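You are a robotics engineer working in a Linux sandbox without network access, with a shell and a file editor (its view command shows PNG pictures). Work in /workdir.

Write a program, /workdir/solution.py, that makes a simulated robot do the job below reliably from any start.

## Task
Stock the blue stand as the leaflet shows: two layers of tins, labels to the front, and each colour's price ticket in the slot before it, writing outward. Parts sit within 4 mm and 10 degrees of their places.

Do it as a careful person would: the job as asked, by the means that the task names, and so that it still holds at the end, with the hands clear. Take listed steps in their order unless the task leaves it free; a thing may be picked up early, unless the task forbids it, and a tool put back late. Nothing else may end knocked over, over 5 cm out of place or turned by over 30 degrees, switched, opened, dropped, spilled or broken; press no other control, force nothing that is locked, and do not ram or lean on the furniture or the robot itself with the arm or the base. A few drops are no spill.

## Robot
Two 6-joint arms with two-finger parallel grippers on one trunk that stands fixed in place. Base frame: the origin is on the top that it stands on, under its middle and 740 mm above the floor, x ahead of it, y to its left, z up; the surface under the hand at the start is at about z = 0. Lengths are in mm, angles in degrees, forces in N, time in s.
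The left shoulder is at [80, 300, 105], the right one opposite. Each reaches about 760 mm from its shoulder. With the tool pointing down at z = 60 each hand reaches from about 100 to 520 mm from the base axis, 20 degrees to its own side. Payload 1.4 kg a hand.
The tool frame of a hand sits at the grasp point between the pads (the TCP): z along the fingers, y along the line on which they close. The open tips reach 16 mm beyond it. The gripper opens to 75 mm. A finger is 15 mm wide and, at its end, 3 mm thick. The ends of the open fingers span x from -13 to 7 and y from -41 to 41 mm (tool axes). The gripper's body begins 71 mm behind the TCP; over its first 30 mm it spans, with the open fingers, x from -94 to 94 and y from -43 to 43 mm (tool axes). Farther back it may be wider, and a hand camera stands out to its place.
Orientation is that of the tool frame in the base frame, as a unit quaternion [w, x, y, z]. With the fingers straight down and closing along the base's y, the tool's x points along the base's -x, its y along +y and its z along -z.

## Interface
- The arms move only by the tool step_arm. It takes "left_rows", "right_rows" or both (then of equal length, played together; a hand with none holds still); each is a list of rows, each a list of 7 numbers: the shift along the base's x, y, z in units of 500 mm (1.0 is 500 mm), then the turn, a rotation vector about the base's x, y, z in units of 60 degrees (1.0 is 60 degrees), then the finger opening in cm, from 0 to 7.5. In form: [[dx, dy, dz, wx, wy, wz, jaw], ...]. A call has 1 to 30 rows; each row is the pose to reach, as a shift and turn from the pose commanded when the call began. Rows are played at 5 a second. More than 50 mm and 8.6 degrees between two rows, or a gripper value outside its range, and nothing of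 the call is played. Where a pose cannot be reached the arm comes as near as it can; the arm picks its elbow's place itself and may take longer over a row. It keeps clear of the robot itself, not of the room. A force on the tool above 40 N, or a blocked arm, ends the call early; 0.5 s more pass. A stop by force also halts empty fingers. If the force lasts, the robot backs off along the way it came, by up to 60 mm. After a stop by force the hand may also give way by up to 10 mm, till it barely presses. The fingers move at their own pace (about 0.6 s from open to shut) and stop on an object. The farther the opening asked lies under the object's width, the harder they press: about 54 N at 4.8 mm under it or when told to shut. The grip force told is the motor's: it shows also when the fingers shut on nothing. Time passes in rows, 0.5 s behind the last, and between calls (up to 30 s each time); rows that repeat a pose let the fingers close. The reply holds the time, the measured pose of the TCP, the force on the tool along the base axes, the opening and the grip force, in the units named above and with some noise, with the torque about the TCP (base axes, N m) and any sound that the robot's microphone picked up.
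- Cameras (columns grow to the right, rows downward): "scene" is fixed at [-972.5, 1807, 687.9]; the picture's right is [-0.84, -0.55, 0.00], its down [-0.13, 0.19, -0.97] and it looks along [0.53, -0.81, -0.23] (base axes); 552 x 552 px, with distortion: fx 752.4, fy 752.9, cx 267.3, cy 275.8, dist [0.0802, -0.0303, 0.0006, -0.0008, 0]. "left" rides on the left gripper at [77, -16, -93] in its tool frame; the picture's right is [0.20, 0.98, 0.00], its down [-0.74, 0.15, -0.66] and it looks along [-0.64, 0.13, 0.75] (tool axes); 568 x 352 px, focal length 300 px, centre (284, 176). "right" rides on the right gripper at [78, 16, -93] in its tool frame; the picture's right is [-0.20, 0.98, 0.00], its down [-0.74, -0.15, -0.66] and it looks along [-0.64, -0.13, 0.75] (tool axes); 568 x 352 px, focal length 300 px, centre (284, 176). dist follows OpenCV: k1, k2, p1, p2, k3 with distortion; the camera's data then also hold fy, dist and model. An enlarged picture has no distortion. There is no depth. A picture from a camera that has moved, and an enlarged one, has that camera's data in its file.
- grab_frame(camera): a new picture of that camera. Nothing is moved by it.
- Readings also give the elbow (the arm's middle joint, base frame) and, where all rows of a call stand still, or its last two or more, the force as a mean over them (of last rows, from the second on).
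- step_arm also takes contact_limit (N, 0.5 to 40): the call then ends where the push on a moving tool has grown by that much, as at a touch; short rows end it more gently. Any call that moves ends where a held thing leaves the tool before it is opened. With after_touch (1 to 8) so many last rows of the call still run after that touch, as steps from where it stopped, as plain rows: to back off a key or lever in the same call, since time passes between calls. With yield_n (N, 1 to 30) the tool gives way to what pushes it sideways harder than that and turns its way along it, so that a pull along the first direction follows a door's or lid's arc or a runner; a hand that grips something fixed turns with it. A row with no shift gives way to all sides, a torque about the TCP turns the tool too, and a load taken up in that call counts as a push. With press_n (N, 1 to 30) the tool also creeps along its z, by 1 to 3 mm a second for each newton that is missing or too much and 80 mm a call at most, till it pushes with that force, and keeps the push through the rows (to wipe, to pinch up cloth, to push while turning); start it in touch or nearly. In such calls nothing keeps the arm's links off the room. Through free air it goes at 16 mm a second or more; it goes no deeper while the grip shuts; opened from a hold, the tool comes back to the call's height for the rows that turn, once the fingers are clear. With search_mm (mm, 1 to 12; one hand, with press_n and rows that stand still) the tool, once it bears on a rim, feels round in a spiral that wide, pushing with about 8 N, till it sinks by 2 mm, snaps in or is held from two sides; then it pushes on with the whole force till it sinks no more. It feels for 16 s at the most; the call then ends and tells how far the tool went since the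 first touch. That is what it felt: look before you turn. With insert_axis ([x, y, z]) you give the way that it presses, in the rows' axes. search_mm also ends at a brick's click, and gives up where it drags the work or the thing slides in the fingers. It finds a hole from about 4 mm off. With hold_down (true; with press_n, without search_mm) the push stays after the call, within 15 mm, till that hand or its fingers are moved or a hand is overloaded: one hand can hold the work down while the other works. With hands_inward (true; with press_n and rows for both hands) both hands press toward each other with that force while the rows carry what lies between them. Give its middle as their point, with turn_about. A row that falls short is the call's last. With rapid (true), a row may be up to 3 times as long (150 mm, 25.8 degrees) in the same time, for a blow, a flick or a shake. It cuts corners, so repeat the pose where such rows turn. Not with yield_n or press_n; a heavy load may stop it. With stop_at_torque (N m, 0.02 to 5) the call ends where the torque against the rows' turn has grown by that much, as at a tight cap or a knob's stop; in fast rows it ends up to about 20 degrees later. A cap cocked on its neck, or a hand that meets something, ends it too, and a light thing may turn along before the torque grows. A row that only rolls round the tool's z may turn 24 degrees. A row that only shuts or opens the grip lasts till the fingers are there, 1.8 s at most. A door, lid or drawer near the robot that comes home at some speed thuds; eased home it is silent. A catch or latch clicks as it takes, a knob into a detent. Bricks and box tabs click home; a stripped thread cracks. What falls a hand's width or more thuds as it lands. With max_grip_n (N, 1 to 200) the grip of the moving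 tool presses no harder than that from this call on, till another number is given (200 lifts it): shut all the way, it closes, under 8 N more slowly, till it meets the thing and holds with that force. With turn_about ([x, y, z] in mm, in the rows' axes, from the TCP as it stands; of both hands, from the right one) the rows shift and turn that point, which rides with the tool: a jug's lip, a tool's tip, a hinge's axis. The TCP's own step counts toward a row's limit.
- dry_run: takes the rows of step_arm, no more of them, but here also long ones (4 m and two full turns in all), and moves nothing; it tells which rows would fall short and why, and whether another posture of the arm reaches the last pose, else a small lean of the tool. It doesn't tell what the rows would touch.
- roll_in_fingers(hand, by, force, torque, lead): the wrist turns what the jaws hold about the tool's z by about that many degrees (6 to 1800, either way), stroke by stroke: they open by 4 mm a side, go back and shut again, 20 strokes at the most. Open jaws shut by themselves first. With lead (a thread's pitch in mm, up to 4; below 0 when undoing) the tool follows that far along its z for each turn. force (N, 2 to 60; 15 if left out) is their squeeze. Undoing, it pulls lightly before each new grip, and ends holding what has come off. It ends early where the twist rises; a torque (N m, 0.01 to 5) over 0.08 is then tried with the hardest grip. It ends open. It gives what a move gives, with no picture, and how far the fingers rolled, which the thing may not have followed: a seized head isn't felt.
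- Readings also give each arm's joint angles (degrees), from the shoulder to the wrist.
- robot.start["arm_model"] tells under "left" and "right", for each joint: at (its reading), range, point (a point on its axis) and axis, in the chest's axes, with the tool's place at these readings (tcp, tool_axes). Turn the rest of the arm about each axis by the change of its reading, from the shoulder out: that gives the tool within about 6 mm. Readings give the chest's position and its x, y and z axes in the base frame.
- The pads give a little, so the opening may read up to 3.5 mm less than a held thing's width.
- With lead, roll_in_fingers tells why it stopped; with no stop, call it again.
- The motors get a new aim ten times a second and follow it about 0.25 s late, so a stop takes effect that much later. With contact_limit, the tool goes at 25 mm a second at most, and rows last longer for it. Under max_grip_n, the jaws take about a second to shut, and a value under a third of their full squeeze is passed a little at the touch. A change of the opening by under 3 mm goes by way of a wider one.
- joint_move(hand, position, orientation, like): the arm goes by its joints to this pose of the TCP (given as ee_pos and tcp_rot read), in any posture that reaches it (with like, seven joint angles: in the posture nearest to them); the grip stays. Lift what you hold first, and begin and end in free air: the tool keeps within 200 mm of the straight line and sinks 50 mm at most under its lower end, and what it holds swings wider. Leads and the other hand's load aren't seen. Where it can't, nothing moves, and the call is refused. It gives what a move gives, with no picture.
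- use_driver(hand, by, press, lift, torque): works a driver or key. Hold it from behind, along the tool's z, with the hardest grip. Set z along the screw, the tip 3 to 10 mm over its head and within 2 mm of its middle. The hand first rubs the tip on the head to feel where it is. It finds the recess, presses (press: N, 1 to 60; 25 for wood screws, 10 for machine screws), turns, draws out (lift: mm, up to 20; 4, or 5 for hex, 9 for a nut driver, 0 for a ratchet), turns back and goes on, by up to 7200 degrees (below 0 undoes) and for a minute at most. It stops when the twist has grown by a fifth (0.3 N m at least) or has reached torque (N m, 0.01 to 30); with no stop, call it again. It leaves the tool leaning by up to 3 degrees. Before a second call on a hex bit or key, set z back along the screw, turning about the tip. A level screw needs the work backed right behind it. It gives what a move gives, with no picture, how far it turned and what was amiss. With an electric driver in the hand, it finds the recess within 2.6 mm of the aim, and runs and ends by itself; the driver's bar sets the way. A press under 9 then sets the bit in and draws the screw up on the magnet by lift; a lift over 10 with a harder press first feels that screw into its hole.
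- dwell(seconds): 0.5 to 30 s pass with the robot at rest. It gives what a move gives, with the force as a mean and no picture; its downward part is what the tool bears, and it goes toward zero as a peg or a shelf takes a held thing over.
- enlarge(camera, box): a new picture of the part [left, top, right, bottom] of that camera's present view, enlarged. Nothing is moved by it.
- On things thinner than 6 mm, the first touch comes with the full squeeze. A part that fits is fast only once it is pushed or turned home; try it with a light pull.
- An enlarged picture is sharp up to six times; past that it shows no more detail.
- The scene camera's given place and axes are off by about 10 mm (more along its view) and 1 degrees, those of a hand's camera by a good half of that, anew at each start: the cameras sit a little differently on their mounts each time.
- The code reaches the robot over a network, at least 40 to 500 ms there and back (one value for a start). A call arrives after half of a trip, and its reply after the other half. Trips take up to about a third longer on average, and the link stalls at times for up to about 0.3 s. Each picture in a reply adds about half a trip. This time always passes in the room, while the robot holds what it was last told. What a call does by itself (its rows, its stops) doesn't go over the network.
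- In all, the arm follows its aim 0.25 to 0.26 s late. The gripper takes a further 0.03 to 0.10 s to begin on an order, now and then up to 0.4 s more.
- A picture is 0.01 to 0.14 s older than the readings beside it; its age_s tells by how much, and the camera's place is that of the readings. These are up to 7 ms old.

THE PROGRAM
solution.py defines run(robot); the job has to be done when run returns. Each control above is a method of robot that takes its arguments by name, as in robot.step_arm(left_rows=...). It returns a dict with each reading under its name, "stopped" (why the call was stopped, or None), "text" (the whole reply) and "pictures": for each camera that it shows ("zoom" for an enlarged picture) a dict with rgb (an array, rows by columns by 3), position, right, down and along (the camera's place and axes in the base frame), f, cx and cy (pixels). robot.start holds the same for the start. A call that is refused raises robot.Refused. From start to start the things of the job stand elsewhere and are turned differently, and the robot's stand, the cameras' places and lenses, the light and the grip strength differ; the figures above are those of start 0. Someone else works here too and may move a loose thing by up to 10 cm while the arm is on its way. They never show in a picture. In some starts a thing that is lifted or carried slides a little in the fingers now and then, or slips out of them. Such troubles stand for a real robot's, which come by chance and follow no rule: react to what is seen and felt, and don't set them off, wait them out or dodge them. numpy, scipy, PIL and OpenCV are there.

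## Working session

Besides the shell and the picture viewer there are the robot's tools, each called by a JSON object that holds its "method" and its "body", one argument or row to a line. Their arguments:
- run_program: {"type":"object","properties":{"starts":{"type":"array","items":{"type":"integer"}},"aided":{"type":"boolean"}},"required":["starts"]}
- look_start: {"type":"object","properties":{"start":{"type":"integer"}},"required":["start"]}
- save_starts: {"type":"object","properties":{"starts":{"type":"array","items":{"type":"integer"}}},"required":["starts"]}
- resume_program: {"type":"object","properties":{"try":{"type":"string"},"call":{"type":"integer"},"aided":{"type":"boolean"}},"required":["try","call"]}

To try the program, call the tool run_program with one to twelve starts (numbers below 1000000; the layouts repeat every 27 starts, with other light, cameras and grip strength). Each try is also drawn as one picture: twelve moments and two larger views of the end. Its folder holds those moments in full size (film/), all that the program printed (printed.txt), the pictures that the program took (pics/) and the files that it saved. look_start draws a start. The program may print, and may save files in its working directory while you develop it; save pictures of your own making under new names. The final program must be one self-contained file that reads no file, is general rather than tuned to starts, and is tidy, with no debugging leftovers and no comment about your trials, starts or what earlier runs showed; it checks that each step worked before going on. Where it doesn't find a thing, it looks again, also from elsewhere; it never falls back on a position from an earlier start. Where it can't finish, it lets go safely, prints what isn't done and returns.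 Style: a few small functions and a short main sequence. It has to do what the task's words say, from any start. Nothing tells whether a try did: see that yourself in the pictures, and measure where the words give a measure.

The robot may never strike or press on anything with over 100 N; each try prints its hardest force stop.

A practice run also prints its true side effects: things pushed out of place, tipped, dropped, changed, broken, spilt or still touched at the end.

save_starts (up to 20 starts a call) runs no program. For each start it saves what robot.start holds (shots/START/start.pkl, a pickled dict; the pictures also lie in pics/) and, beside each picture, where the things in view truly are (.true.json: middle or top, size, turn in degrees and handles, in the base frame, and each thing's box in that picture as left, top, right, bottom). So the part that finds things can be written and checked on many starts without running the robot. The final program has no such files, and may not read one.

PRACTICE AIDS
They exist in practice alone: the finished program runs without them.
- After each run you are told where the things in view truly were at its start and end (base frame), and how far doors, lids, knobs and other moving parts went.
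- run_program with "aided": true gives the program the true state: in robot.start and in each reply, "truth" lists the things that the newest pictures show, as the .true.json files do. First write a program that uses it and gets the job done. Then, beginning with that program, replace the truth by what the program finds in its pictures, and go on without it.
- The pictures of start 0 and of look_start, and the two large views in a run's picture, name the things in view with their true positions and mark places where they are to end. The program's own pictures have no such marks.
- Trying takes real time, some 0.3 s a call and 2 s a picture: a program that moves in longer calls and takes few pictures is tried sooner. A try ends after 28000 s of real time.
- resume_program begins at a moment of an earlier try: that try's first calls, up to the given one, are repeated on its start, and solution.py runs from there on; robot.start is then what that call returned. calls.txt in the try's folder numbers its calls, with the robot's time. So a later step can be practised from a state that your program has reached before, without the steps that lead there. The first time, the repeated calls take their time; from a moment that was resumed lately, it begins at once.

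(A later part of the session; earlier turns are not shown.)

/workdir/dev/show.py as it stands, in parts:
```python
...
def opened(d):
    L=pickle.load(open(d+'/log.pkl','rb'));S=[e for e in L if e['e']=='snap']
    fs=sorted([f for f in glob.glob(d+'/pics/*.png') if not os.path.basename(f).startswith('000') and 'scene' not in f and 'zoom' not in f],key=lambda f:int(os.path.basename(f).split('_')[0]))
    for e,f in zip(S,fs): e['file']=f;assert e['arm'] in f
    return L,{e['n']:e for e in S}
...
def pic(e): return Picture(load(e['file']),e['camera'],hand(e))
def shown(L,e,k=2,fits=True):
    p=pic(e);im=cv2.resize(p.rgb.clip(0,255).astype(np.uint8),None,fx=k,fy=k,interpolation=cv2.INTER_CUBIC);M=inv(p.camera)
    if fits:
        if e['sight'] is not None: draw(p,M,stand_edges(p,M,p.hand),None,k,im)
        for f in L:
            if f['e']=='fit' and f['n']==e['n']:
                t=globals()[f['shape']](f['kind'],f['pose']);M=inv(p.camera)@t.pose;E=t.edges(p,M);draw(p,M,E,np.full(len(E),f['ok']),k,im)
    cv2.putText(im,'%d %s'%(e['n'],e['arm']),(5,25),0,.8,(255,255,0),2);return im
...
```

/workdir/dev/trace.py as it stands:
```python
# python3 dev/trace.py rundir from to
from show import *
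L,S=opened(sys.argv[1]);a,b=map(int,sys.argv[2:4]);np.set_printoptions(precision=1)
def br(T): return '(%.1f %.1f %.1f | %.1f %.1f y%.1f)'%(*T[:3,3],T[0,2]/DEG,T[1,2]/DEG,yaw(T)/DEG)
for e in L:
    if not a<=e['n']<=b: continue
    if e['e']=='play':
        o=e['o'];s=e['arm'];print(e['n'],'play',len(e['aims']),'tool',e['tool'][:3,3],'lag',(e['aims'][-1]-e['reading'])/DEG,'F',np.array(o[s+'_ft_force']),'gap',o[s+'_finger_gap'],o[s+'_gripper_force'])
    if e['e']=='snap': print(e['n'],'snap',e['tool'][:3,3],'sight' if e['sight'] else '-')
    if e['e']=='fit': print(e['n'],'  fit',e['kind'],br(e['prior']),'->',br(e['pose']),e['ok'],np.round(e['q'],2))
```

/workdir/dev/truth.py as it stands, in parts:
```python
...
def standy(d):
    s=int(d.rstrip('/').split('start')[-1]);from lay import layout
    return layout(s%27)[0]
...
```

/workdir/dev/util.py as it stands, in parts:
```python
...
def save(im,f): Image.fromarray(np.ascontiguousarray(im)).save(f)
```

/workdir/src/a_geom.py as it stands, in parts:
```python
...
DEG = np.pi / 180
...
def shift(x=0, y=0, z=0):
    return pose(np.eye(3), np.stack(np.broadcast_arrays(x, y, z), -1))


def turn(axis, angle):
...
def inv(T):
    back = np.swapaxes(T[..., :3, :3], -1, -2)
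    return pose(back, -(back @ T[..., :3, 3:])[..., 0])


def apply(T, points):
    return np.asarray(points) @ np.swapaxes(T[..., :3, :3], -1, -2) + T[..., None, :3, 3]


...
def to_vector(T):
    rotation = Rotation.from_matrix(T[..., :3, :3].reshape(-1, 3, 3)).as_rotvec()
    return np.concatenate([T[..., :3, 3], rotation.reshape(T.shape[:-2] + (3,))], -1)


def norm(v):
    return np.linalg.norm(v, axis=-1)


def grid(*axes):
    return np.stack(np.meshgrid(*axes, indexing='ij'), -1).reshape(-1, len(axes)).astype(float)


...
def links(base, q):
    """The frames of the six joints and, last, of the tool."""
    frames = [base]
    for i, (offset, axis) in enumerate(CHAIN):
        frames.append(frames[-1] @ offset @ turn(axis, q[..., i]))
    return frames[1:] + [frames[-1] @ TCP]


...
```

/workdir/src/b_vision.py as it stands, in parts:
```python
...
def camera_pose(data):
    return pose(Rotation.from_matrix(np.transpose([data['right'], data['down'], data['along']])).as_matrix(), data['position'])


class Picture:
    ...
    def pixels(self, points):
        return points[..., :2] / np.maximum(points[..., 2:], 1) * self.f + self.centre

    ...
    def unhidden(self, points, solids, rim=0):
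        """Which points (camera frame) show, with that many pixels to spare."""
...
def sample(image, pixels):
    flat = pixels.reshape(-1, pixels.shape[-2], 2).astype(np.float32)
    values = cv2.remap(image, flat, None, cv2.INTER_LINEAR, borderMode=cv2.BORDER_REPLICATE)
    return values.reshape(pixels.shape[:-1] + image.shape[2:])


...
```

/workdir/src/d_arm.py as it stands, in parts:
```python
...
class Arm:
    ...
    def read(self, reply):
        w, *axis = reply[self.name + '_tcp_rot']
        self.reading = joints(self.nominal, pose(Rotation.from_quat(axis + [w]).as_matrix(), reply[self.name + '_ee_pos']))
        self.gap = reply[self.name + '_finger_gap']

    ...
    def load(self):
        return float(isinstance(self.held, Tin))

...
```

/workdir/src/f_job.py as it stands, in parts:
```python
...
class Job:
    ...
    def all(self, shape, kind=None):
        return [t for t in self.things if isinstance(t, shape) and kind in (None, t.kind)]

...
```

```bash
cd /workdir; export OMP_NUM_THREADS=1; cat > dev/events.py <<'E'
from truth import *
np.set_printoptions(precision=1)
for d in sys.argv[1:]:
    L,S=opened(d);sy=standy(d);known=[];msg=[]
    for n,e in S.items():
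        for a in e['truth'] or []:
            c=np.array(a['centre'])-[310,sy,0]
            if not any(b[0]==a['name'] and norm(b[1]-c)<4 for b in known):
                known.append((a['name'],c))
                if n>20 and c[2]<55 and norm(c-e['tool'][:3,3])>30: msg.append('%d:%s %s'%(n,a['name'][:6],c))
    print(d,' | '.join(msg))
    for f in L:
        if f['e']=='fit' and f['held'] and f['ok']:
            v=to_vector(inv(f['prior'])@f['pose'])/np.repeat([1,DEG],3)
            if norm(v[:3])>5 or norm(v[3:5])>3: print('    slide',f['n'],v)
E
python3 dev/events.py runs/014_start*; python3 dev/trace.py runs/014_start3 93 96|cut -c1-140;python3 dev/trace.py runs/014_start4 600 603|cut -c1-140; python3 -c "
import pickle
L=pickle.load(open('runs/014_start3/log.pkl','rb'));print(L[-1]['o']['text'][-420:]);print(L[-1]['o'].keys())"
```

```text
runs/014_start0 
    slide 554 [ 1.8 -2.5  1.2 -1.  -2.9 -0.1]
runs/014_start10 296:sardin [  17. -457.   48.]
    slide 236 [ 0.2 -2.9  0.7 -3.  -0.1  0.8]
runs/014_start13 
runs/014_start2 50:meat l [  2. 407.  48.] | 721:sardin [  46. -450.   48.]
runs/014_start3 
runs/014_start4 50:meat l [ 14. 400.  48.]
runs/014_start6 
runs/014_start9 288:sardin [ 113. -444.   48.] | 296:sardin [ 116. -441.   48.]
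93 play 8 tool [ -82.1 -368.    69.2] lag [-0.2  0.4  0.3 -0.4  0.2 -0. ] F [-0.1  0.   0.9] gap 74.9 0.0
94 play 2 tool [ -82.6 -369.8   67.8] lag [-0.1  0.2  0.1 -0.2  0.2 -0. ] F [-0.4  1.   0.3] gap 74.9 0.0
95 play 1 tool [ -83.  -370.    67.4] lag [ 0.1  0.2  0.  -0.2  0.3 -0.2] F [-0.6  1.   1.7] gap 52.6 49.4
96 play 9 tool [ -83.2 -368.6  166.5] lag [ 0.1  0.7 -1.9  1.5  0.4  0.2] F [ 0.5 -0.4  1. ] gap 0.0 37.0
600 play 2 tool [-58.5 272.2  66.8] lag [ 0.  -0.4  0.   0.2  0.3  0.2] F [ 0.4  1.5 -0.7] gap 74.3 0.0
601 play 2 tool [-57.3 273.7  67.3] lag [ 0.  -0.3  0.4 -0.3 -0.2 -0.3] F [ 0.  -0.9  1. ] gap 74.3 0.1
602 play 1 tool [-57.7 273.8  67.4] lag [-0.   0.1  0.  -0.2 -0.4  0.1] F [-0.7 -1.2 -0.7] gap 52.9 54.8
603 play 9 tool [-59.4 272.8 168.5] lag [-0.   0.4 -0.8  0.6 -0.2  0.1] F [-0.4 -0.9  0.5] gap 0.0 30.9
.02]
right_finger_gap: 0.0
right_gripper_force: 37.0
right_joint angles: [-3.0, -23.9, 0.0, 112.8, 82.5, 105.6, 56.3]
right_elbow: [-27.6, -294.0, 345.2]
right joints allow a turn about the tool's z of: [60.0, -180.0]
chest position: [-0.2, 0.1, 105.1]
chest axes: [[1.0, 0.0, 0.0], [0.0, 1.0, 0.0], [0.0, 0.0, 1.0]]
stopped in row 9 (right hand): the held thing left the tool; the commanded pose is now the measured one
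dict_keys(['stopped', 'text', 't', 'left_ee_pos', 'left_tcp_rot', 'left_ft_force', 'left_wrist_torque', 'left_finger_gap', 'left_gripper_force', 'left_joint angles', 'left_elbow', 'right_ee_pos', 'right_tcp_rot', 'right_ft_force', 'right_wrist_torque', 'right_finger_gap', 'right_gripper_force', 'right_joint angles', 'right_elbow', "right joints allow a turn about the tool's z of", 'chest position', 'chest axes', 'stopped in row 9 (right hand)'])
```

```bash
cd /workdir; export OMP_NUM_THREADS=1; cat > /tmp/q.py <<'E'
import sys;sys.path.insert(0,'/workdir/dev')
from truth import *
C=[]
for d in glob.glob('runs/014_start*'):
    L,S=opened(d);sy=standy(d);T={tuple(a['centre']):a for e in S.values() for a in e['truth'] or [] if 'ticket' in a['name']}
    if d.endswith('t0'): print(list(T.values())[0])
    for n,e in S.items():
        for a in T.values():
            c=np.array(a['centre'])-[310,sy,0];q=apply(inv(e['camera']),[c])[0];u=q[:2]/q[2]*300+[284,176]
            if q[2]>0 and 40<u[0]<528 and 30<u[1]<170: C.append((norm(q),d,n,u,(e['camera'][:3,3]-c).round()))
C.sort(key=lambda c:c[0]);ims=[];seen=set()
for r,d,n,u,v in C:
    if (d,n) in seen: continue
    seen.add((d,n));L,S=opened(d);ims.append(shown(L,S[n],1,False));print(d,n,round(r),v)
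    if len(ims)==9: break
save(np.vstack([np.hstack(ims[i:i+3]) for i in (0,3,6)]),'/tmp/a.png')
E
python3 /tmp/q.py
```

```text
{'name': 'price ticket', 'centre': [156.0, -61.0, 29.0], 'size': [66.0, 3.0, 46.0], 'yaw': -72.0, 'tilt': 0, 'foot_top_z': [6.0, 52.0]}
runs/014_start4 371 186 [  61. -125.  124.]
runs/014_start0 190 205 [ 85. 146. 116.]
runs/014_start4 292 210 [108. 130. 124.]
runs/014_start2 256 213 [  46. -159.  134.]
runs/014_start2 215 219 [ 97. 159. 116.]
runs/014_start4 25 221 [-61. -40. 209.]
runs/014_start2 11 226 [-29.  41. 220.]
runs/014_start4 390 228 [  79. -176.  123.]
runs/014_start4 197 229 [136. 128. 132.]
```

View /tmp/a.png

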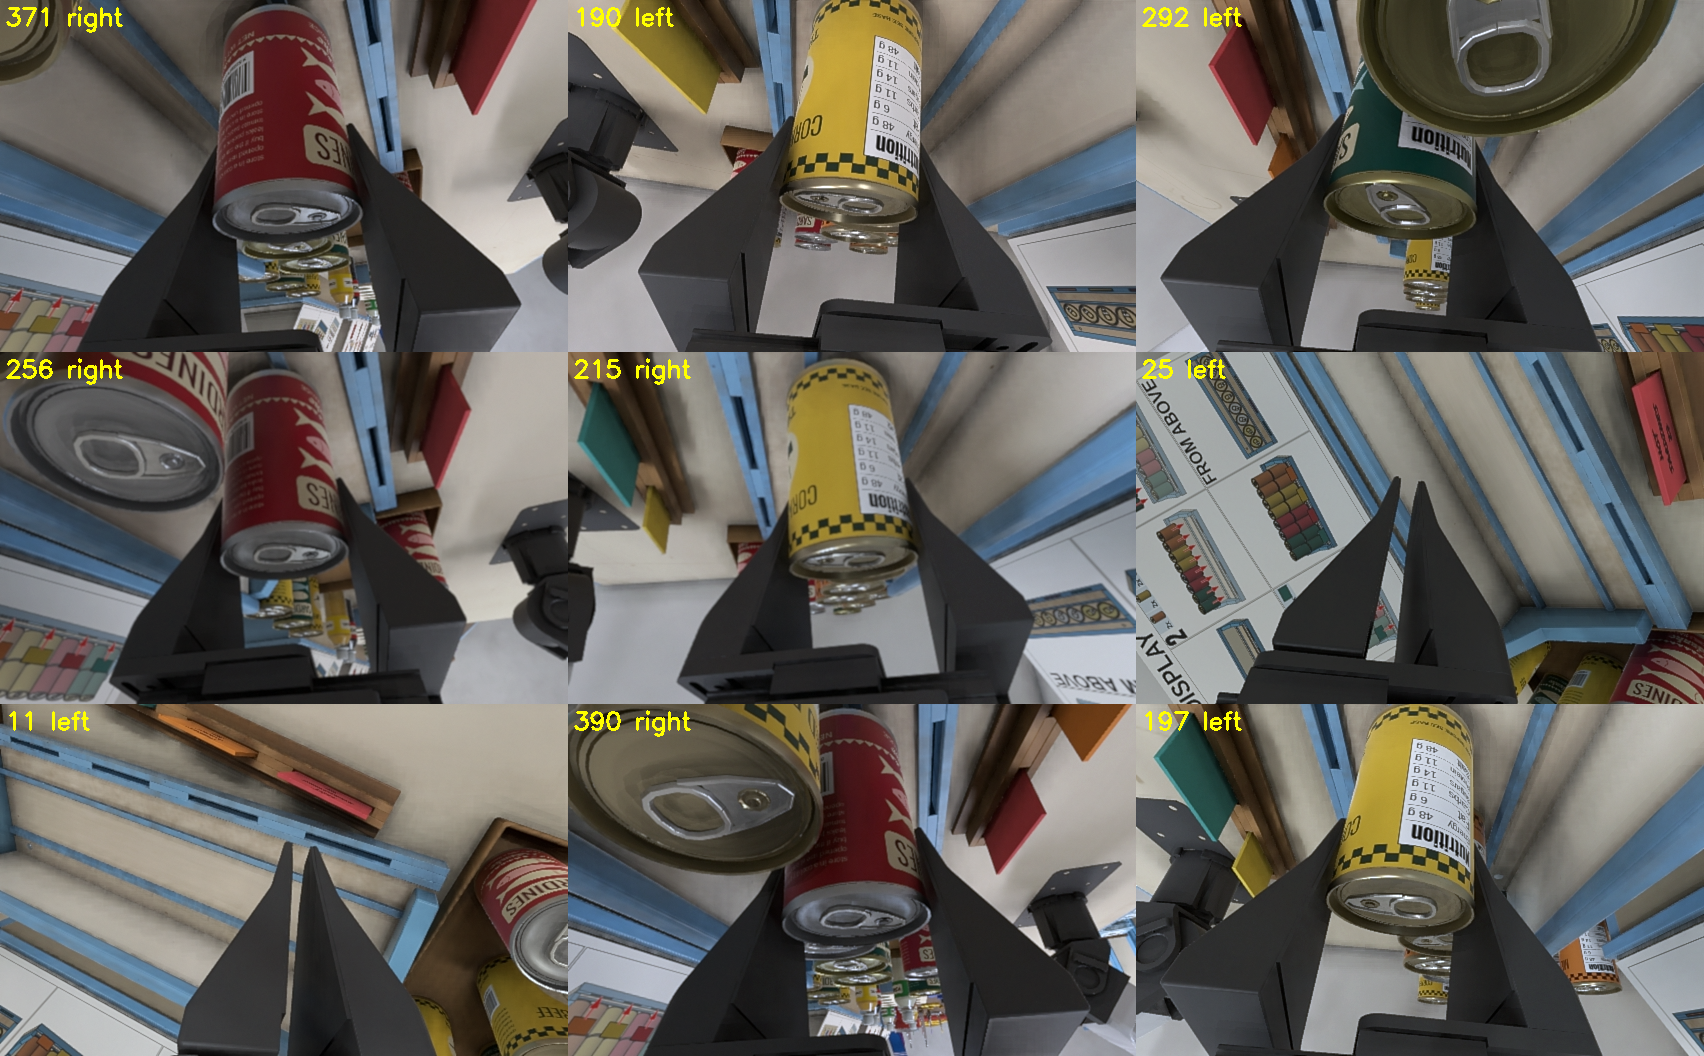

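```bash
cd /workdir; export OMP_NUM_THREADS=1; cat > /tmp/q.py <<'E'
import sys;sys.path.insert(0,'/workdir/dev')
from truth import *
np.set_printoptions(precision=2)
for d in sorted(glob.glob('runs/014_start*'))[:5]:
  L,S=opened(d);P={e['n']:e for e in L if e['e']=='play'}
  for arm in ('left','right'):
    V=np.array([to_vector(inv(links(BASE[arm],P[n-1]['reading'])[-1])@links(BASE[arm],e['reading'])[-1]) for n,e in S.items() if e['arm']==arm and n-1 in P and P[n-1]['arm']==arm and e['reading'][2]>.4])/np.repeat([1,DEG],3)
    e=[e for e in S.values() if e['arm']==arm][0];print(d[-7:],arm,len(V),np.median(V,0),1.5*np.median(abs(V-np.median(V,0)),0),to_vector(e['seat'])/np.repeat([1,DEG],3))
print(open(S[min(S)]['file'].replace('png','json')).read()[:600])
E
python3 /tmp/q.py
```

```text
_start0 left 62 [-0.85  1.09  0.36 -0.04 -0.13 -0.06] [0.45 0.7  0.31 0.06 0.09 0.04] [ 77.27 -17.07 -93.42 -34.17 -27.91  74.7 ]
_start0 right 94 [ 0.04  0.91 -0.02 -0.13 -0.01 -0.04] [0.29 0.42 0.23 0.1  0.05 0.07] [ 77.74  15.45 -93.77 -29.39 -36.29  96.83]
start10 left 28 [ 0.74 -0.74 -0.08 -0.08  0.03 -0.05] [0.94 0.83 0.36 0.08 0.06 0.05] [ 77.32 -14.71 -93.44 -34.27 -28.06  74.68]
start10 right 42 [ 0.02 -0.59 -0.05 -0.11 -0.04  0.01] [0.36 0.45 0.35 0.08 0.06 0.05] [ 77.07  16.83 -93.45 -29.37 -36.27  96.74]
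start13 left 23 [-0.31  1.    0.5   0.06 -0.11  0.  ] [0.64 0.76 0.15 0.04 0.07 0.05] [ 76.95 -17.32 -93.29 -34.29 -27.86  74.71]
start13 right 34 [-0.49  0.59  0.25 -0.02 -0.02  0.01] [0.61 0.31 0.31 0.07 0.06 0.07] [ 77.65  15.17 -93.72 -29.45 -36.22  96.78]
_start2 left 49 [ 0.75  0.14 -0.29 -0.03 -0.03 -0.04] [1.03 0.4  0.43 0.05 0.04 0.06] [ 76.76 -15.01 -93.05 -34.31 -27.97  74.71]
_start2 right 110 [ 0.29 -0.17 -0.03  0.07  0.06  0.  ] [0.34 0.66 0.25 0.07 0.06 0.05] [ 76.83  15.87 -93.24 -29.63 -36.21  96.81]
_start3 left 17 [-0.13 -0.65  0.2   0.06 -0.1  -0.05] [1.2  0.77 0.55 0.13 0.07 0.04] [ 76.96 -15.21 -93.39 -34.34 -27.86  74.78]
_start3 right 18 [ 0.22  0.06  0.43  0.02 -0.11  0.07] [0.4  0.36 0.15 0.09 0.05 0.07] [ 77.    15.98 -93.93 -29.44 -36.09  96.79]
{"position": [175.3, 128.1, 360.7], "right": [-0.9436, -0.0506, -0.3274], "down": [0.0244, 0.975, -0.2209], "along": [0.3304, -0.2164, -0.9187], "f": 300.4, "cx": 284.0, "cy": 176.0, "age_s": 0.029}
```

```bash
cd /workdir; export OMP_NUM_THREADS=1; cat > /tmp/q.py <<'E'
import sys;sys.path.insert(0,'/workdir/dev')
from truth import *
np.set_printoptions(precision=2)
for d in sorted(glob.glob('runs/014_start*'))[:4]:
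  L,S=opened(d);P={e['n']:e for e in L if e['e']=='play'}
  for arm in ('left','right'):
    A=[];b=[];W=[];Q=[]
    for n,e in S.items():
        if e['arm']==arm and n-1 in P and P[n-1]['arm']==arm and e['reading'][2]>.4:
            T=links(BASE[arm],P[n-1]['reading'])[-1];C=camera_pose(load(e['file']));A.append(np.c_[T[:3,:3],np.eye(3)]);b.append(C[:3,3]-T[:3,3])
            o=P[n-1]['o'];j=np.array(o[arm+'_joint angles']);Q.append(P[n-1]['reading']/DEG-np.array([-j[0],j[1],j[3]-13.5,j[4]+13.5,90-j[5],-j[6]]))
    A=np.vstack(A);b=np.hstack(b);x=np.linalg.lstsq(A,b,rcond=None)[0];r=(b-A@x).reshape(-1,3);x0=np.linalg.lstsq(A[:,:3],b,rcond=None)[0];r0=(b-A[:,:3]@x0).reshape(-1,3)
    print(d[-7:],arm,x,r.std(0),'| seat only',x0,r0.std(0),'autocorr %.2f'%((r[1:]*r[:-1]).sum()/(r*r).sum()))
    if d.endswith('t0') and arm=='left': print(r0[20:40].T)
E
python3 /tmp/q.py
```

```text
_start0 left [ 77.42 -16.07 -93.22   0.31  -1.03  -0.04] [0.21 0.27 0.24] | seat only [ 76.86 -16.24 -92.89] [0.39 0.43 0.29] autocorr -0.08
[[ 0.52  0.47  0.66  0.37  0.71 -0.21  0.36  0.    0.05  0.61  0.82  0.32  0.65  0.51 -0.61 -0.28 -0.22 -0.67  0.06 -0.18]
 [-0.45 -0.45 -0.55 -0.14 -0.67 -0.64 -0.43 -0.64 -0.02 -0.24  0.03 -0.21 -0.34 -0.92 -0.64 -1.04 -1.03 -0.17 -1.02 -0.57]
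 [ 0.09  0.19 -0.01 -0.31 -0.03  0.32  0.07  0.06 -0.03  0.18 -0.29  0.07 -0.2  -0.27  0.17  0.12  0.83  0.28 -0.05  0.33]]
_start0 right [ 77.53  16.1  -93.22  -0.19  -0.62   0.45] [0.24 0.29 0.22] | seat only [ 77.75  16.04 -93.8 ] [0.27 0.4  0.22] autocorr -0.01
start10 left [ 77.5  -16.04 -93.45  -0.08   1.25  -0.23] [0.23 0.28 0.2 ] | seat only [ 77.69 -15.74 -93.51] [0.26 0.41 0.23] autocorr -0.19
start10 right [ 77.47  16.03 -93.35   0.33   0.5    0.3 ] [0.18 0.21 0.23] | seat only [ 77.2   16.09 -93.48] [0.23 0.28 0.24] autocorr -0.33
start13 left [ 77.61 -16.05 -93.69   0.9   -1.2   -0.42] [0.3  0.29 0.19] | seat only [ 76.98 -16.11 -92.68] [0.54 0.45 0.19] autocorr 0.12
start13 right [ 77.45  16.01 -93.31  -0.06  -0.61   0.34] [0.27 0.19 0.23] | seat only [ 77.25  15.78 -93.49] [0.35 0.28 0.22] autocorr -0.14
_start2 left [ 77.55 -16.06 -93.37   0.88   0.99  -0.12] [0.27 0.25 0.21] | seat only [ 77.49 -15.34 -93.28] [0.52 0.42 0.32] autocorr 0.03
_start2 right [ 77.34  16.02 -93.25   0.59   0.11   0.3 ] [0.22 0.26 0.24] | seat only [ 77.02  15.92 -93.35] [0.25 0.34 0.27] autocorr 0.03
```

```bash
cd /workdir; export OMP_NUM_THREADS=1; cat > dev/tk.py <<'E'
from truth import *
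def tickets(S,sy):
    A={tuple(a['centre']):a for e in S.values() for a in e['truth'] or [] if 'ticket' in a['name'] and a['centre'][0]<215 and a['centre'][2]<31};A=sorted(A.values(),key=lambda a:-a['centre'][1])
    R=turn(2,(A[0]['yaw']+90)*DEG);c=np.array(A[0]['centre'])-[310,sy,0];c2=np.array(A[-1]['centre'])-[310,sy,0];assert norm(c-c2)>290,(c,c2)
    return {k:shift(*(c+(c2-c)*i/3))@R for i,k in enumerate((1,3,0,2))}
if __name__=='__main__':
  np.set_printoptions(precision=2);V=[[] for k in range(5)];INK=[]
  for d in glob.glob('runs/014_start*'):
    L,S=opened(d);TT=tickets(S,standy(d))
    for n,e in S.items():
        if n>90 or n<20: continue
        e['camera']=shift(-.4,0,1.1)@e['camera'];p=None
        for k,T in TT.items():
            M=inv(e['camera'])@T;eye=inv(M)[:3,3]
            if norm(eye)>400 or abs(eye[0])<.25*norm(eye): continue
            p=p or pic(e);P=apply(M,grid([0],np.arange(-26,27,1.),np.arange(-2,18,1.)))
            if not p.unhidden(P,p.hand,5).all(): continue
            c=sample(p.rgb,p.pixels(P));h=cv2.cvtColor(np.percentile(c,65,axis=0).astype(np.float32)[None,None],cv2.COLOR_RGB2HSV)[0,0];V[k].append(h);g=np.log(c.sum(1)+20);INK.append((eye[0]<0,g.std(),norm(eye),abs(eye[0])/norm(eye)))
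            c=sample(p.rgb,p.pixels(apply(M,grid([-7,7],np.arange(-26,27,1.),[-11]))));V[4].append(cv2.cvtColor(np.median(c,0)[None,None],cv2.COLOR_RGB2HSV)[0,0])
  for k in range(5):
    v=np.array(V[k]);v[:,0]=(v[:,0]+90)%360-90;print(k,len(v),np.percentile(v,[3,50,97],axis=0).T.tolist().__class__ and np.percentile(v,[3,50,97],axis=0).T.ravel())
  I=np.array(INK)
  for f in (0,1): print(f,(I[:,0]==f).sum(),np.percentile(I[I[:,0]==f,1],[0,5,50,95,100]))
E
python3 dev/tk.py
```

```text
0 5 [173.77 174.72 175.79   0.45   0.46   0.5   68.97 109.42 121.33]
1 7 [ -3.15  -1.83   0.34   0.59   0.61   0.65  78.44 112.65 167.98]
2 7 [ 45.84  47.27  47.93   0.65   0.69   0.72  97.78 121.83 162.03]
3 3 [ 28.13  29.55  30.28   0.71   0.72   0.72 168.17 175.56 182.1 ]
4 22 [ -1.46  34.4  134.78   0.2    0.57   0.68  59.74  85.   140.07]
0 11 [0.05 0.05 0.06 0.1  0.13]
1 11 [0.16 0.17 0.23 0.38 0.41]
```

```bash
cd /workdir && ls && wc -l src/*.py dev/*.py && cat src/a_geom.py src/b_vision.py
```

```text
dev
pics
runs
shots
solution.py
src
start0
    98 src/a_geom.py
   241 src/b_vision.py
   181 src/c_things.py
   196 src/d_arm.py
   140 src/e_plan.py
   165 src/f_job.py
    32 dev/arm0.py
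   190 dev/b_vision_old.py
    45 dev/ba.py
    51 dev/ba2.py
    20 dev/cal.py
    14 dev/chain.py
    19 dev/e1.py
    22 dev/e2.py
    34 dev/e3.py
    40 dev/e4.py
    80 dev/e5.py
    25 dev/e6.py
    15 dev/events.py
    43 dev/fake.py
     7 dev/fr.py
    60 dev/hooks.py
    57 dev/joint.py
    52 dev/kin.py
    14 dev/lay.py
    24 dev/lib.py
    14 dev/mont.py
    15 dev/reach.py
    10 dev/reach2.py
    13 dev/refit.py
    23 dev/show.py
    10 dev/t1.py
     9 dev/t2.py
    11 dev/t3.py
    33 dev/t4.py
    42 dev/t5.py
    28 dev/t6.py
    26 dev/t7.py
    30 dev/t8.py
    20 dev/t9.py
    17 dev/tile.py
    28 dev/tinm.py
    23 dev/tk.py
    10 dev/trace.py
    29 dev/truth.py
    15 dev/u1.py
    12 dev/u2.py
    10 dev/u3.py
    14 dev/u4.py
    25 dev/u5.py
    17 dev/u6.py
    16 dev/u7.py
    18 dev/u8.py
    16 dev/u9.py
    23 dev/util.py
     3 dev/v1.py
   114 dev/vis0.py
  2539 total
"""Stock the blue stand: two layers of tins, labels to the front, then the four price tickets."""
import cv2
import numpy as np
from scipy.ndimage import gaussian_filter1d, maximum_filter
from scipy.signal import fftconvolve
from scipy.spatial import ConvexHull
from scipy.spatial.transform import Rotation

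DEG = np.pi / 180
RNG = np.random.default_rng(0)


# ---------------------------------------------------------------- poses (4 x 4 matrices, also stacked)

def pose(rotation, position):
    T = np.zeros(np.broadcast_shapes(np.shape(rotation)[:-2], np.shape(position)[:-1]) + (4, 4))
    T[..., :3, :3], T[..., :3, 3], T[..., 3, 3] = rotation, position, 1
    return T


def shift(x=0, y=0, z=0):
    return pose(np.eye(3), np.stack(np.broadcast_arrays(x, y, z), -1))


def turn(axis, angle):
    i, j = (axis + 1) % 3, (axis + 2) % 3
    T = np.tile(np.eye(4), np.shape(angle) + (1, 1))
    T[..., i, i] = T[..., j, j] = np.cos(angle)
    T[..., j, i] = np.sin(angle)
    T[..., i, j] = -T[..., j, i]
    return T


def inv(T):
    back = np.swapaxes(T[..., :3, :3], -1, -2)
    return pose(back, -(back @ T[..., :3, 3:])[..., 0])


def apply(T, points):
    return np.asarray(points) @ np.swapaxes(T[..., :3, :3], -1, -2) + T[..., None, :3, 3]


def from_vector(v):
    """Pose from a shift and a rotation vector."""
    v = np.array(v, float)
    return pose(Rotation.from_rotvec(v[..., 3:].reshape(-1, 3)).as_matrix().reshape(v.shape[:-1] + (3, 3)), v[..., :3])


def to_vector(T):
    rotation = Rotation.from_matrix(T[..., :3, :3].reshape(-1, 3, 3)).as_rotvec()
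    return np.concatenate([T[..., :3, 3], rotation.reshape(T.shape[:-2] + (3,))], -1)


def norm(v):
    return np.linalg.norm(v, axis=-1)


def grid(*axes):
    return np.stack(np.meshgrid(*axes, indexing='ij'), -1).reshape(-1, len(axes)).astype(float)


# ---------------------------------------------------------------- kinematics

UPPER, FORE, WRIST, TCP = 264.0, 252.2, 74.0, shift(44, 0, 166.3)
CHAIN = [(shift(), 2), (shift(20), 1), (shift(z=UPPER), 1), (shift(z=FORE), 1), (shift(z=WRIST), 0), (shift(), 2)]
LIMITS = np.array([[-140, -80, 5, -74, -75, -118], [140, 110, 155, 101.7, 75, 118]]) * DEG


def links(base, q):
    """The frames of the six joints and, last, of the tool."""
    frames = [base]
    for i, (offset, axis) in enumerate(CHAIN):
        frames.append(frames[-1] @ offset @ turn(axis, q[..., i]))
    return frames[1:] + [frames[-1] @ TCP]


def joints(base, T):
    """Joint angles for a tool pose; out of reach, the elbow is straight."""
    T = inv(base) @ T @ inv(TCP)
    swing = np.arctan2(T[..., 1, 3], T[..., 0, 3])
    T = turn(2, -swing) @ T
    pitch = np.arctan2(T[..., 0, 2], T[..., 2, 2]) % (2 * np.pi)
    out, up = T[..., 0, 3] - 20 - WRIST * np.sin(pitch), T[..., 2, 3] - WRIST * np.cos(pitch)
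    elbow = np.arccos(np.clip((out ** 2 + up ** 2 - UPPER ** 2 - FORE ** 2) / (2 * UPPER * FORE), -1, 1))
    shoulder = np.arctan2(out, up) - np.arctan2(FORE * np.sin(elbow), UPPER + FORE * np.cos(elbow))
    return np.stack([swing, shoulder, elbow, pitch - shoulder - elbow, -np.arcsin(np.clip(T[..., 1, 2], -1, 1)),
                     np.arctan2(T[..., 1, 0], T[..., 1, 1])], -1)


def margin(q):
    """Degrees left to the nearest joint limit."""
    return np.minimum(q - LIMITS[0], LIMITS[1] - q).min(-1) / DEG


def grip(azimuth, tilt):
    """Fingers down, closing level; the camera looks toward azimuth and the fingers lean that way by tilt."""
    return turn(2, azimuth) @ turn(1, np.pi - tilt)



# ---------------------------------------------------------------- solids (convex, as rows of planes)

def box(low, high):
    return grid(*zip(low, high))


def prism(profile, *ys):
    """The corners at both ends of a profile in x and z."""
    return np.array([[(x, y, z) for x, z in profile] for y in ys], float)


def hull(points):
    return np.unique(ConvexHull(np.reshape(points, (-1, 3))).equations.round(7), axis=0)


def block(low, high):
    return hull(box(low, high))


def placed(T, solids):
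    return [solid @ inv(T) for solid in solids]


def distance(solids, points):
    """From each point to the nearest solid; a little short near corners."""
    flat = np.c_[points.reshape(-1, 3), np.ones(points.size // 3)].astype(np.float32)
    solids = [s.astype(np.float32) for s in solids]
    parts = [np.min([(s @ part.T).max(0) for s in solids], 0) for part in np.array_split(flat, len(flat) // 8000 + 1)]
    return np.concatenate(parts).reshape(points.shape[:-1])


def first_hit(solids, rays):
    """How far rays from the origin get, in multiples of their length."""
    nearest = np.full(rays.size // 3, np.inf)
    for s in solids:
        slope = s[:, :3] @ rays.reshape(-1, 3).T + 1e-12
        t = -s[:, 3:] / slope
        enter, leave = np.where(slope < 0, t, 0).max(0), np.where(slope > 0, t, np.inf).min(0)
        nearest = np.where(enter < leave, np.minimum(enter, nearest), nearest)
    return nearest.reshape(rays.shape[:-1])


def segment(a, b, step):
    """Points along a line and the direction at each, as rows of six."""
    n = int(norm(b - a) / step) + (norm(b - a) > 2)
    return np.array([np.r_[a + (b - a) * (k + .5) / n, (b - a) / norm(b - a)] for k in range(n)]).reshape(-1, 6)


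def outline(corners, step):
    return np.vstack([segment(a, b, step) for a, b in zip(corners, np.roll(corners, -1, 0))])


def wires(ends, step):
    """All edges of a prism."""
    return np.vstack([outline(end, step) for end in ends] + [segment(a, b, 1.3 * step) for a, b in zip(*ends)])


def tinted(edges, colour):
    """Edges with the colour weights of the step expected across them (zeros: any step)."""
    return np.c_[edges, np.broadcast_to(colour, (len(edges), 3))]


# ---------------------------------------------------------------- fitting models to pictures

def camera_pose(data):
    return pose(Rotation.from_matrix(np.transpose([data['right'], data['down'], data['along']])).as_matrix(), data['position'])


class Picture:
    """A hand camera's picture, white-balanced on the grey hand. M always is a model's pose in this camera's frame."""

    def __init__(self, data, camera, hand):
        rgb, self.camera, self.hand = np.array(data['rgb'], np.float32), camera, hand
        self.f, self.centre, self.size = data['f'], np.array([data['cx'], data['cy']]) - .5, np.array(rgb.shape[1::-1])
        spots = grid(*(np.arange(4, n, 8) for n in self.size))
        rgb /= np.median(sample(rgb, spots[np.isfinite(first_hit(hand, self.rays(spots)))]), 0) + 3
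        self.rgb = rgb * 170 / np.percentile(rgb[::4, ::4].mean(-1), 90)

    def pixels(self, points):
        return points[..., :2] / np.maximum(points[..., 2:], 1) * self.f + self.centre

    def rays(self, pixels):
        return np.concatenate([(pixels - self.centre) / self.f, np.ones_like(pixels[..., :1])], -1)

    def inside(self, pixels, rim=2):
        return ((pixels >= rim) & (pixels <= self.size - 1 - rim)).all(-1)

    def across(self, M, edges):
        """Where a model's edge points show, and the unit normals there."""
        at = self.pixels(apply(M, edges[:, :3]))
        along = self.pixels(apply(M, edges[:, :3] + .5 * edges[:, 3:6])) - at
        return at, along[:, ::-1] * [1, -1] / (norm(along)[:, None] + 1e-9)

    def unhidden(self, points, solids, rim=0):
        """Which points (camera frame) show, with that many pixels to spare."""
        at = self.pixels(points)
        shown = self.inside(at) & (points[..., 2] > 20)
        around = at[shown] + rim * np.array([[[1, 0]], [[-1, 0]], [[0, 1]], [[0, -1]]])[:4 if rim else 1]
        shown[shown] = (first_hit(solids, self.rays(around)) > points[shown][:, 2]).all(0)
        return shown


def sample(image, pixels):
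    flat = pixels.reshape(-1, pixels.shape[-2], 2).astype(np.float32)
    values = cv2.remap(image, flat, None, cv2.INTER_LINEAR, borderMode=cv2.BORDER_REPLICATE)
    return values.reshape(pixels.shape[:-1] + image.shape[2:])


def spread(*deviations):
    """Covariance of a pose from its deviations: three in mm, three in degrees."""
    return np.diag((np.array(deviations) * np.repeat([1, DEG], 3)) ** 2)


def blur_for(picture, M, covariance, points):
    """By how many pixels the points in view may be off."""
    probes = apply(M @ from_vector(RNG.multivariate_normal(np.zeros(6), covariance, 30)), points)
    seen = picture.inside(picture.pixels(probes.mean(0))) & (probes[..., 2].min(0) > 20)
    return np.median(norm(picture.pixels(probes).std(0))[seen]) if seen.any() else 0


def search(score, covariance, blurs, count):
    """Cross-entropy search, from coarse to fine, for the move with the best score(moves, blur, mean)."""
    mean, scatter, weight = np.zeros(6), covariance, np.linalg.inv(covariance)
    for k, blur in enumerate(blurs):
        moves = RNG.multivariate_normal(mean, scatter, count if k else 5 * count)
        scores = score(moves, blur, mean) - .003 * (moves @ weight * moves).sum(1)
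        best = moves[np.argsort(-scores)[:25]]
        mean, scatter = best.mean(0), 1.3 * np.cov(best.T) + .03 * scatter
    return mean


def strength(steps, weights):
    return np.where(weights.any(-1), (steps * weights).sum(-1), .6 * norm(steps))


def seek(picture, M, edges_at, covariance):
    """Bring a model's edges near to the steps in the picture."""
    def score(moves, blur, mean):
        edges = edges_at(M @ from_vector(mean))[::2]
        if len(edges) < 5:
            return np.zeros(len(moves))
        normal = picture.across(M @ from_vector(mean), edges)[1] * blur
        at, image = picture.pixels(apply(M @ from_vector(moves), edges[:, :3])), cv2.GaussianBlur(picture.rgb, (0, 0), blur)
        return np.tanh(strength(sample(image, at + normal) - sample(image, at - normal), edges[:, 6:]) / 30).mean(-1)
    doubt = blur_for(picture, M, covariance, edges_at(M)[:, :3])
    return M @ from_vector(search(score, covariance, np.geomspace(np.clip(doubt / 2, 1.5, 7), 1.2, 7), 250))


def find_edges(picture, M, edges, reach):
    """Look along each edge's normal for its step."""
    at, normal = picture.across(M, edges)
    steps = np.arange(-reach - 3, reach + 3.1, .5)
    line = at[:, None] + steps[:, None] * normal[:, None]
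    colours = sum(sample(picture.rgb, line + k * normal[:, None, ::-1] * [1, -1]) for k in (-.8, 0, .8)) / 3
    height = strength(2 * gaussian_filter1d(colours, 1.4, axis=1, order=1), edges[:, None, 6:])
    peak = (height > np.roll(height, 1, 1)) & (height >= np.roll(height, -1, 1)) & (height > 3)
    peak &= picture.inside(line, 1) & (abs(steps) <= reach)
    row, k = np.arange(len(at)), (peak * np.minimum(height, 20) * (1 - .5 * abs(steps) / reach)).argmax(1)
    a, b, c = (height[row, k + i] for i in (-1, 0, 1))
    offset = steps[k] + .25 * (a - c) / np.minimum(a - 2 * b + c, -1e-6)
    return peak[row, k], at + normal * offset[:, None], normal


def refine(picture, M, edges_at, prior, covariance, reaches):
    """Fit M to a model's edges. Gives the pose, what the picture tells of it, and which edges fit."""
    weight = np.linalg.inv(covariance)
    for reach in reaches:
        edges = edges_at(M)
        if len(edges) < 10:
            return M, np.zeros((6, 6)), np.zeros(1, bool)
        found, target, normal = find_edges(picture, M, edges, reach)
        for _ in range(3):
            points = apply(M, edges[:, :3])
            error = ((target - picture.pixels(points)) * normal).sum(1)
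            push = np.c_[normal, -(normal * points[:, :2]).sum(1) / points[:, 2]] * picture.f / points[:, 2:] @ M[:3, :3]
            J = np.c_[push, np.cross(edges[:, :3], push)]
            trust = found / (1 + (4 * error / reach) ** 2)
            information = J.T * trust @ J
            gradient = J.T @ (trust * error) - weight @ to_vector(inv(prior) @ M)
            M = M @ from_vector(np.linalg.solve(information + weight, gradient))
    return M, information, found & (abs(error) < .6 + .15 * picture.f / points[:, 2])


def silhouette(picture, M, solids, edges, colour):
    """Those edges that bound the solids in the picture, with the step expected there."""
    at, normal = picture.across(M, edges)
    hits = first_hit(placed(M, solids), picture.rays(at + np.array([1.5, -1.5, .1, -.1])[:, None, None] * normal))
    depth, clear = apply(M, edges[:, :3])[:, 2], np.isinf(hits)
    keep = (clear[0] != clear[1]) & (clear[2] | clear[3]) & (abs(hits[:2].min(0) - depth) < .06 * depth)
    return tinted(edges, np.outer(np.where(clear[0], -1, 1), colour))[keep]


# ---------------------------------------------------------------- the stand: its frame is the world's
# The origin lies on the table under the middle of the row, x points to the back and y to the left.

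FLOOR, RAIL_TOP, SLOT_X, WALL_Y, PITCH = 18, 21, -72.5, 224.3, 55.5
SLOT_YS = PITCH * np.array([3, 1, -1, -3])
BLUE, DARK = np.array([-1, 0, 1]), -np.ones(3) / 3
SIDE_WALL = ([(-59.6, 19), (-59.6, 41.2), (20.3, 49.4), (63, 49.4), (63, 19)],
             [(20.3, 49.4), (50.4, 84), (63, 84), (63, 49.4)])
BLUE_PARTS = [  # the ticket rail, two guide strips, the cap of the back, the side walls
    prism([(-80.8, 0), (-80.8, RAIL_TOP), (-63, RAIL_TOP), (-63, 20)], -240, 240),
    prism([(-37.8, 18.8), (-37.8, 22.4), (-33, 22.4), (-30.8, 19.5)], -WALL_Y, WALL_Y),
    prism([(38.2, 19), (38.2, 22.2), (33, 22.2), (30, 18.2)], -WALL_Y, WALL_Y),
    prism([(61, 85.9), (59.9, 87), (59.9, 97), (60.6, 97.8), (73.5, 97.8), (74.5, 97), (74.5, 86.5)], -239, 239),
] + [prism(profile, s * WALL_Y, s * 239.8) for profile in SIDE_WALL for s in (1, -1)]
BLUE_SOLIDS = [hull(part) for part in BLUE_PARTS]
BLUE_EDGES = np.vstack([wires(part, 6) for part in BLUE_PARTS])
SLOT = np.array([(-2.5, -34.25, 0), (2.5, -34.25, 0), (2.5, 34.25, 0), (-2.5, 34.25, 0)]) + (SLOT_X, 0, RAIL_TOP)
SLOT_EDGES = tinted(np.vstack([segment(SLOT[i - 1], SLOT[i], 2 if i % 2 else 10) + (0, y, 0, 0, 0, 0)
                               for y in SLOT_YS for i in range(4)]), DARK)
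STAND_PATCHES = np.vstack(  # points with a weight for being blue
    [np.c_[grid([x], np.linspace(-215, 215, 15), [z]), [w] * 15] for x, z, w in (
        (-78, 20, 2), (-66, 20, 1), (-50, 18, -2), (-35, 21, 1), (-18, 18, -1), (18, 18, -1), (35, 21, 1),
        (50, 18, -1), (68, 98, 2), (-95, 0, -2))]
    + [np.c_[grid(np.linspace(-55, 15, 6), [y, -y], [z]), [w] * 12] for y, z, w in (
        (234, 44, 4), (200, 18, -2), (265, 30, -2))])


def stand_edges(picture, M, blockers):
    slots = SLOT_EDGES[picture.unhidden(apply(M, SLOT_EDGES[:, :3] + [0, 0, 1]), placed(M, BLUE_SOLIDS[3:]))]
    edges = BLUE_EDGES[picture.inside(picture.pixels(apply(M, BLUE_EDGES[:, :3])))]
    edges = np.vstack([silhouette(picture, M, BLUE_SOLIDS, edges, BLUE), slots])
    return edges[picture.unhidden(apply(M, edges[:, :3]), blockers, 4)]


def fit_stand(picture, covariance, blockers):
    """The stand's pose, from a camera pose that is about as far off as the covariance says."""
    M = prior = inv(picture.camera)
    doubt = blur_for(picture, M, covariance, STAND_PATCHES[:, :3])
    if doubt > 6:
        blueness = picture.rgb @ BLUE / (picture.rgb.sum(-1) + 60)
        blue = np.clip((blueness - np.percentile(blueness, 30) - .09) * 25, 0, 1).astype(np.float32)

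        def score(moves, blur, mean):
            at = picture.pixels(apply(prior @ from_vector(moves), STAND_PATCHES[:, :3]))
            return sample(cv2.GaussianBlur(blue, (0, 0), blur), at) * picture.inside(at) @ STAND_PATCHES[:, 3] / 100
        M = M @ from_vector(search(score, covariance, np.geomspace(min(doubt / 3, 9), 1.2, 10), 800))
    return refine(picture, M, lambda M: stand_edges(picture, M, blockers), prior, covariance, (8, 5, 3, 2, 2))
```

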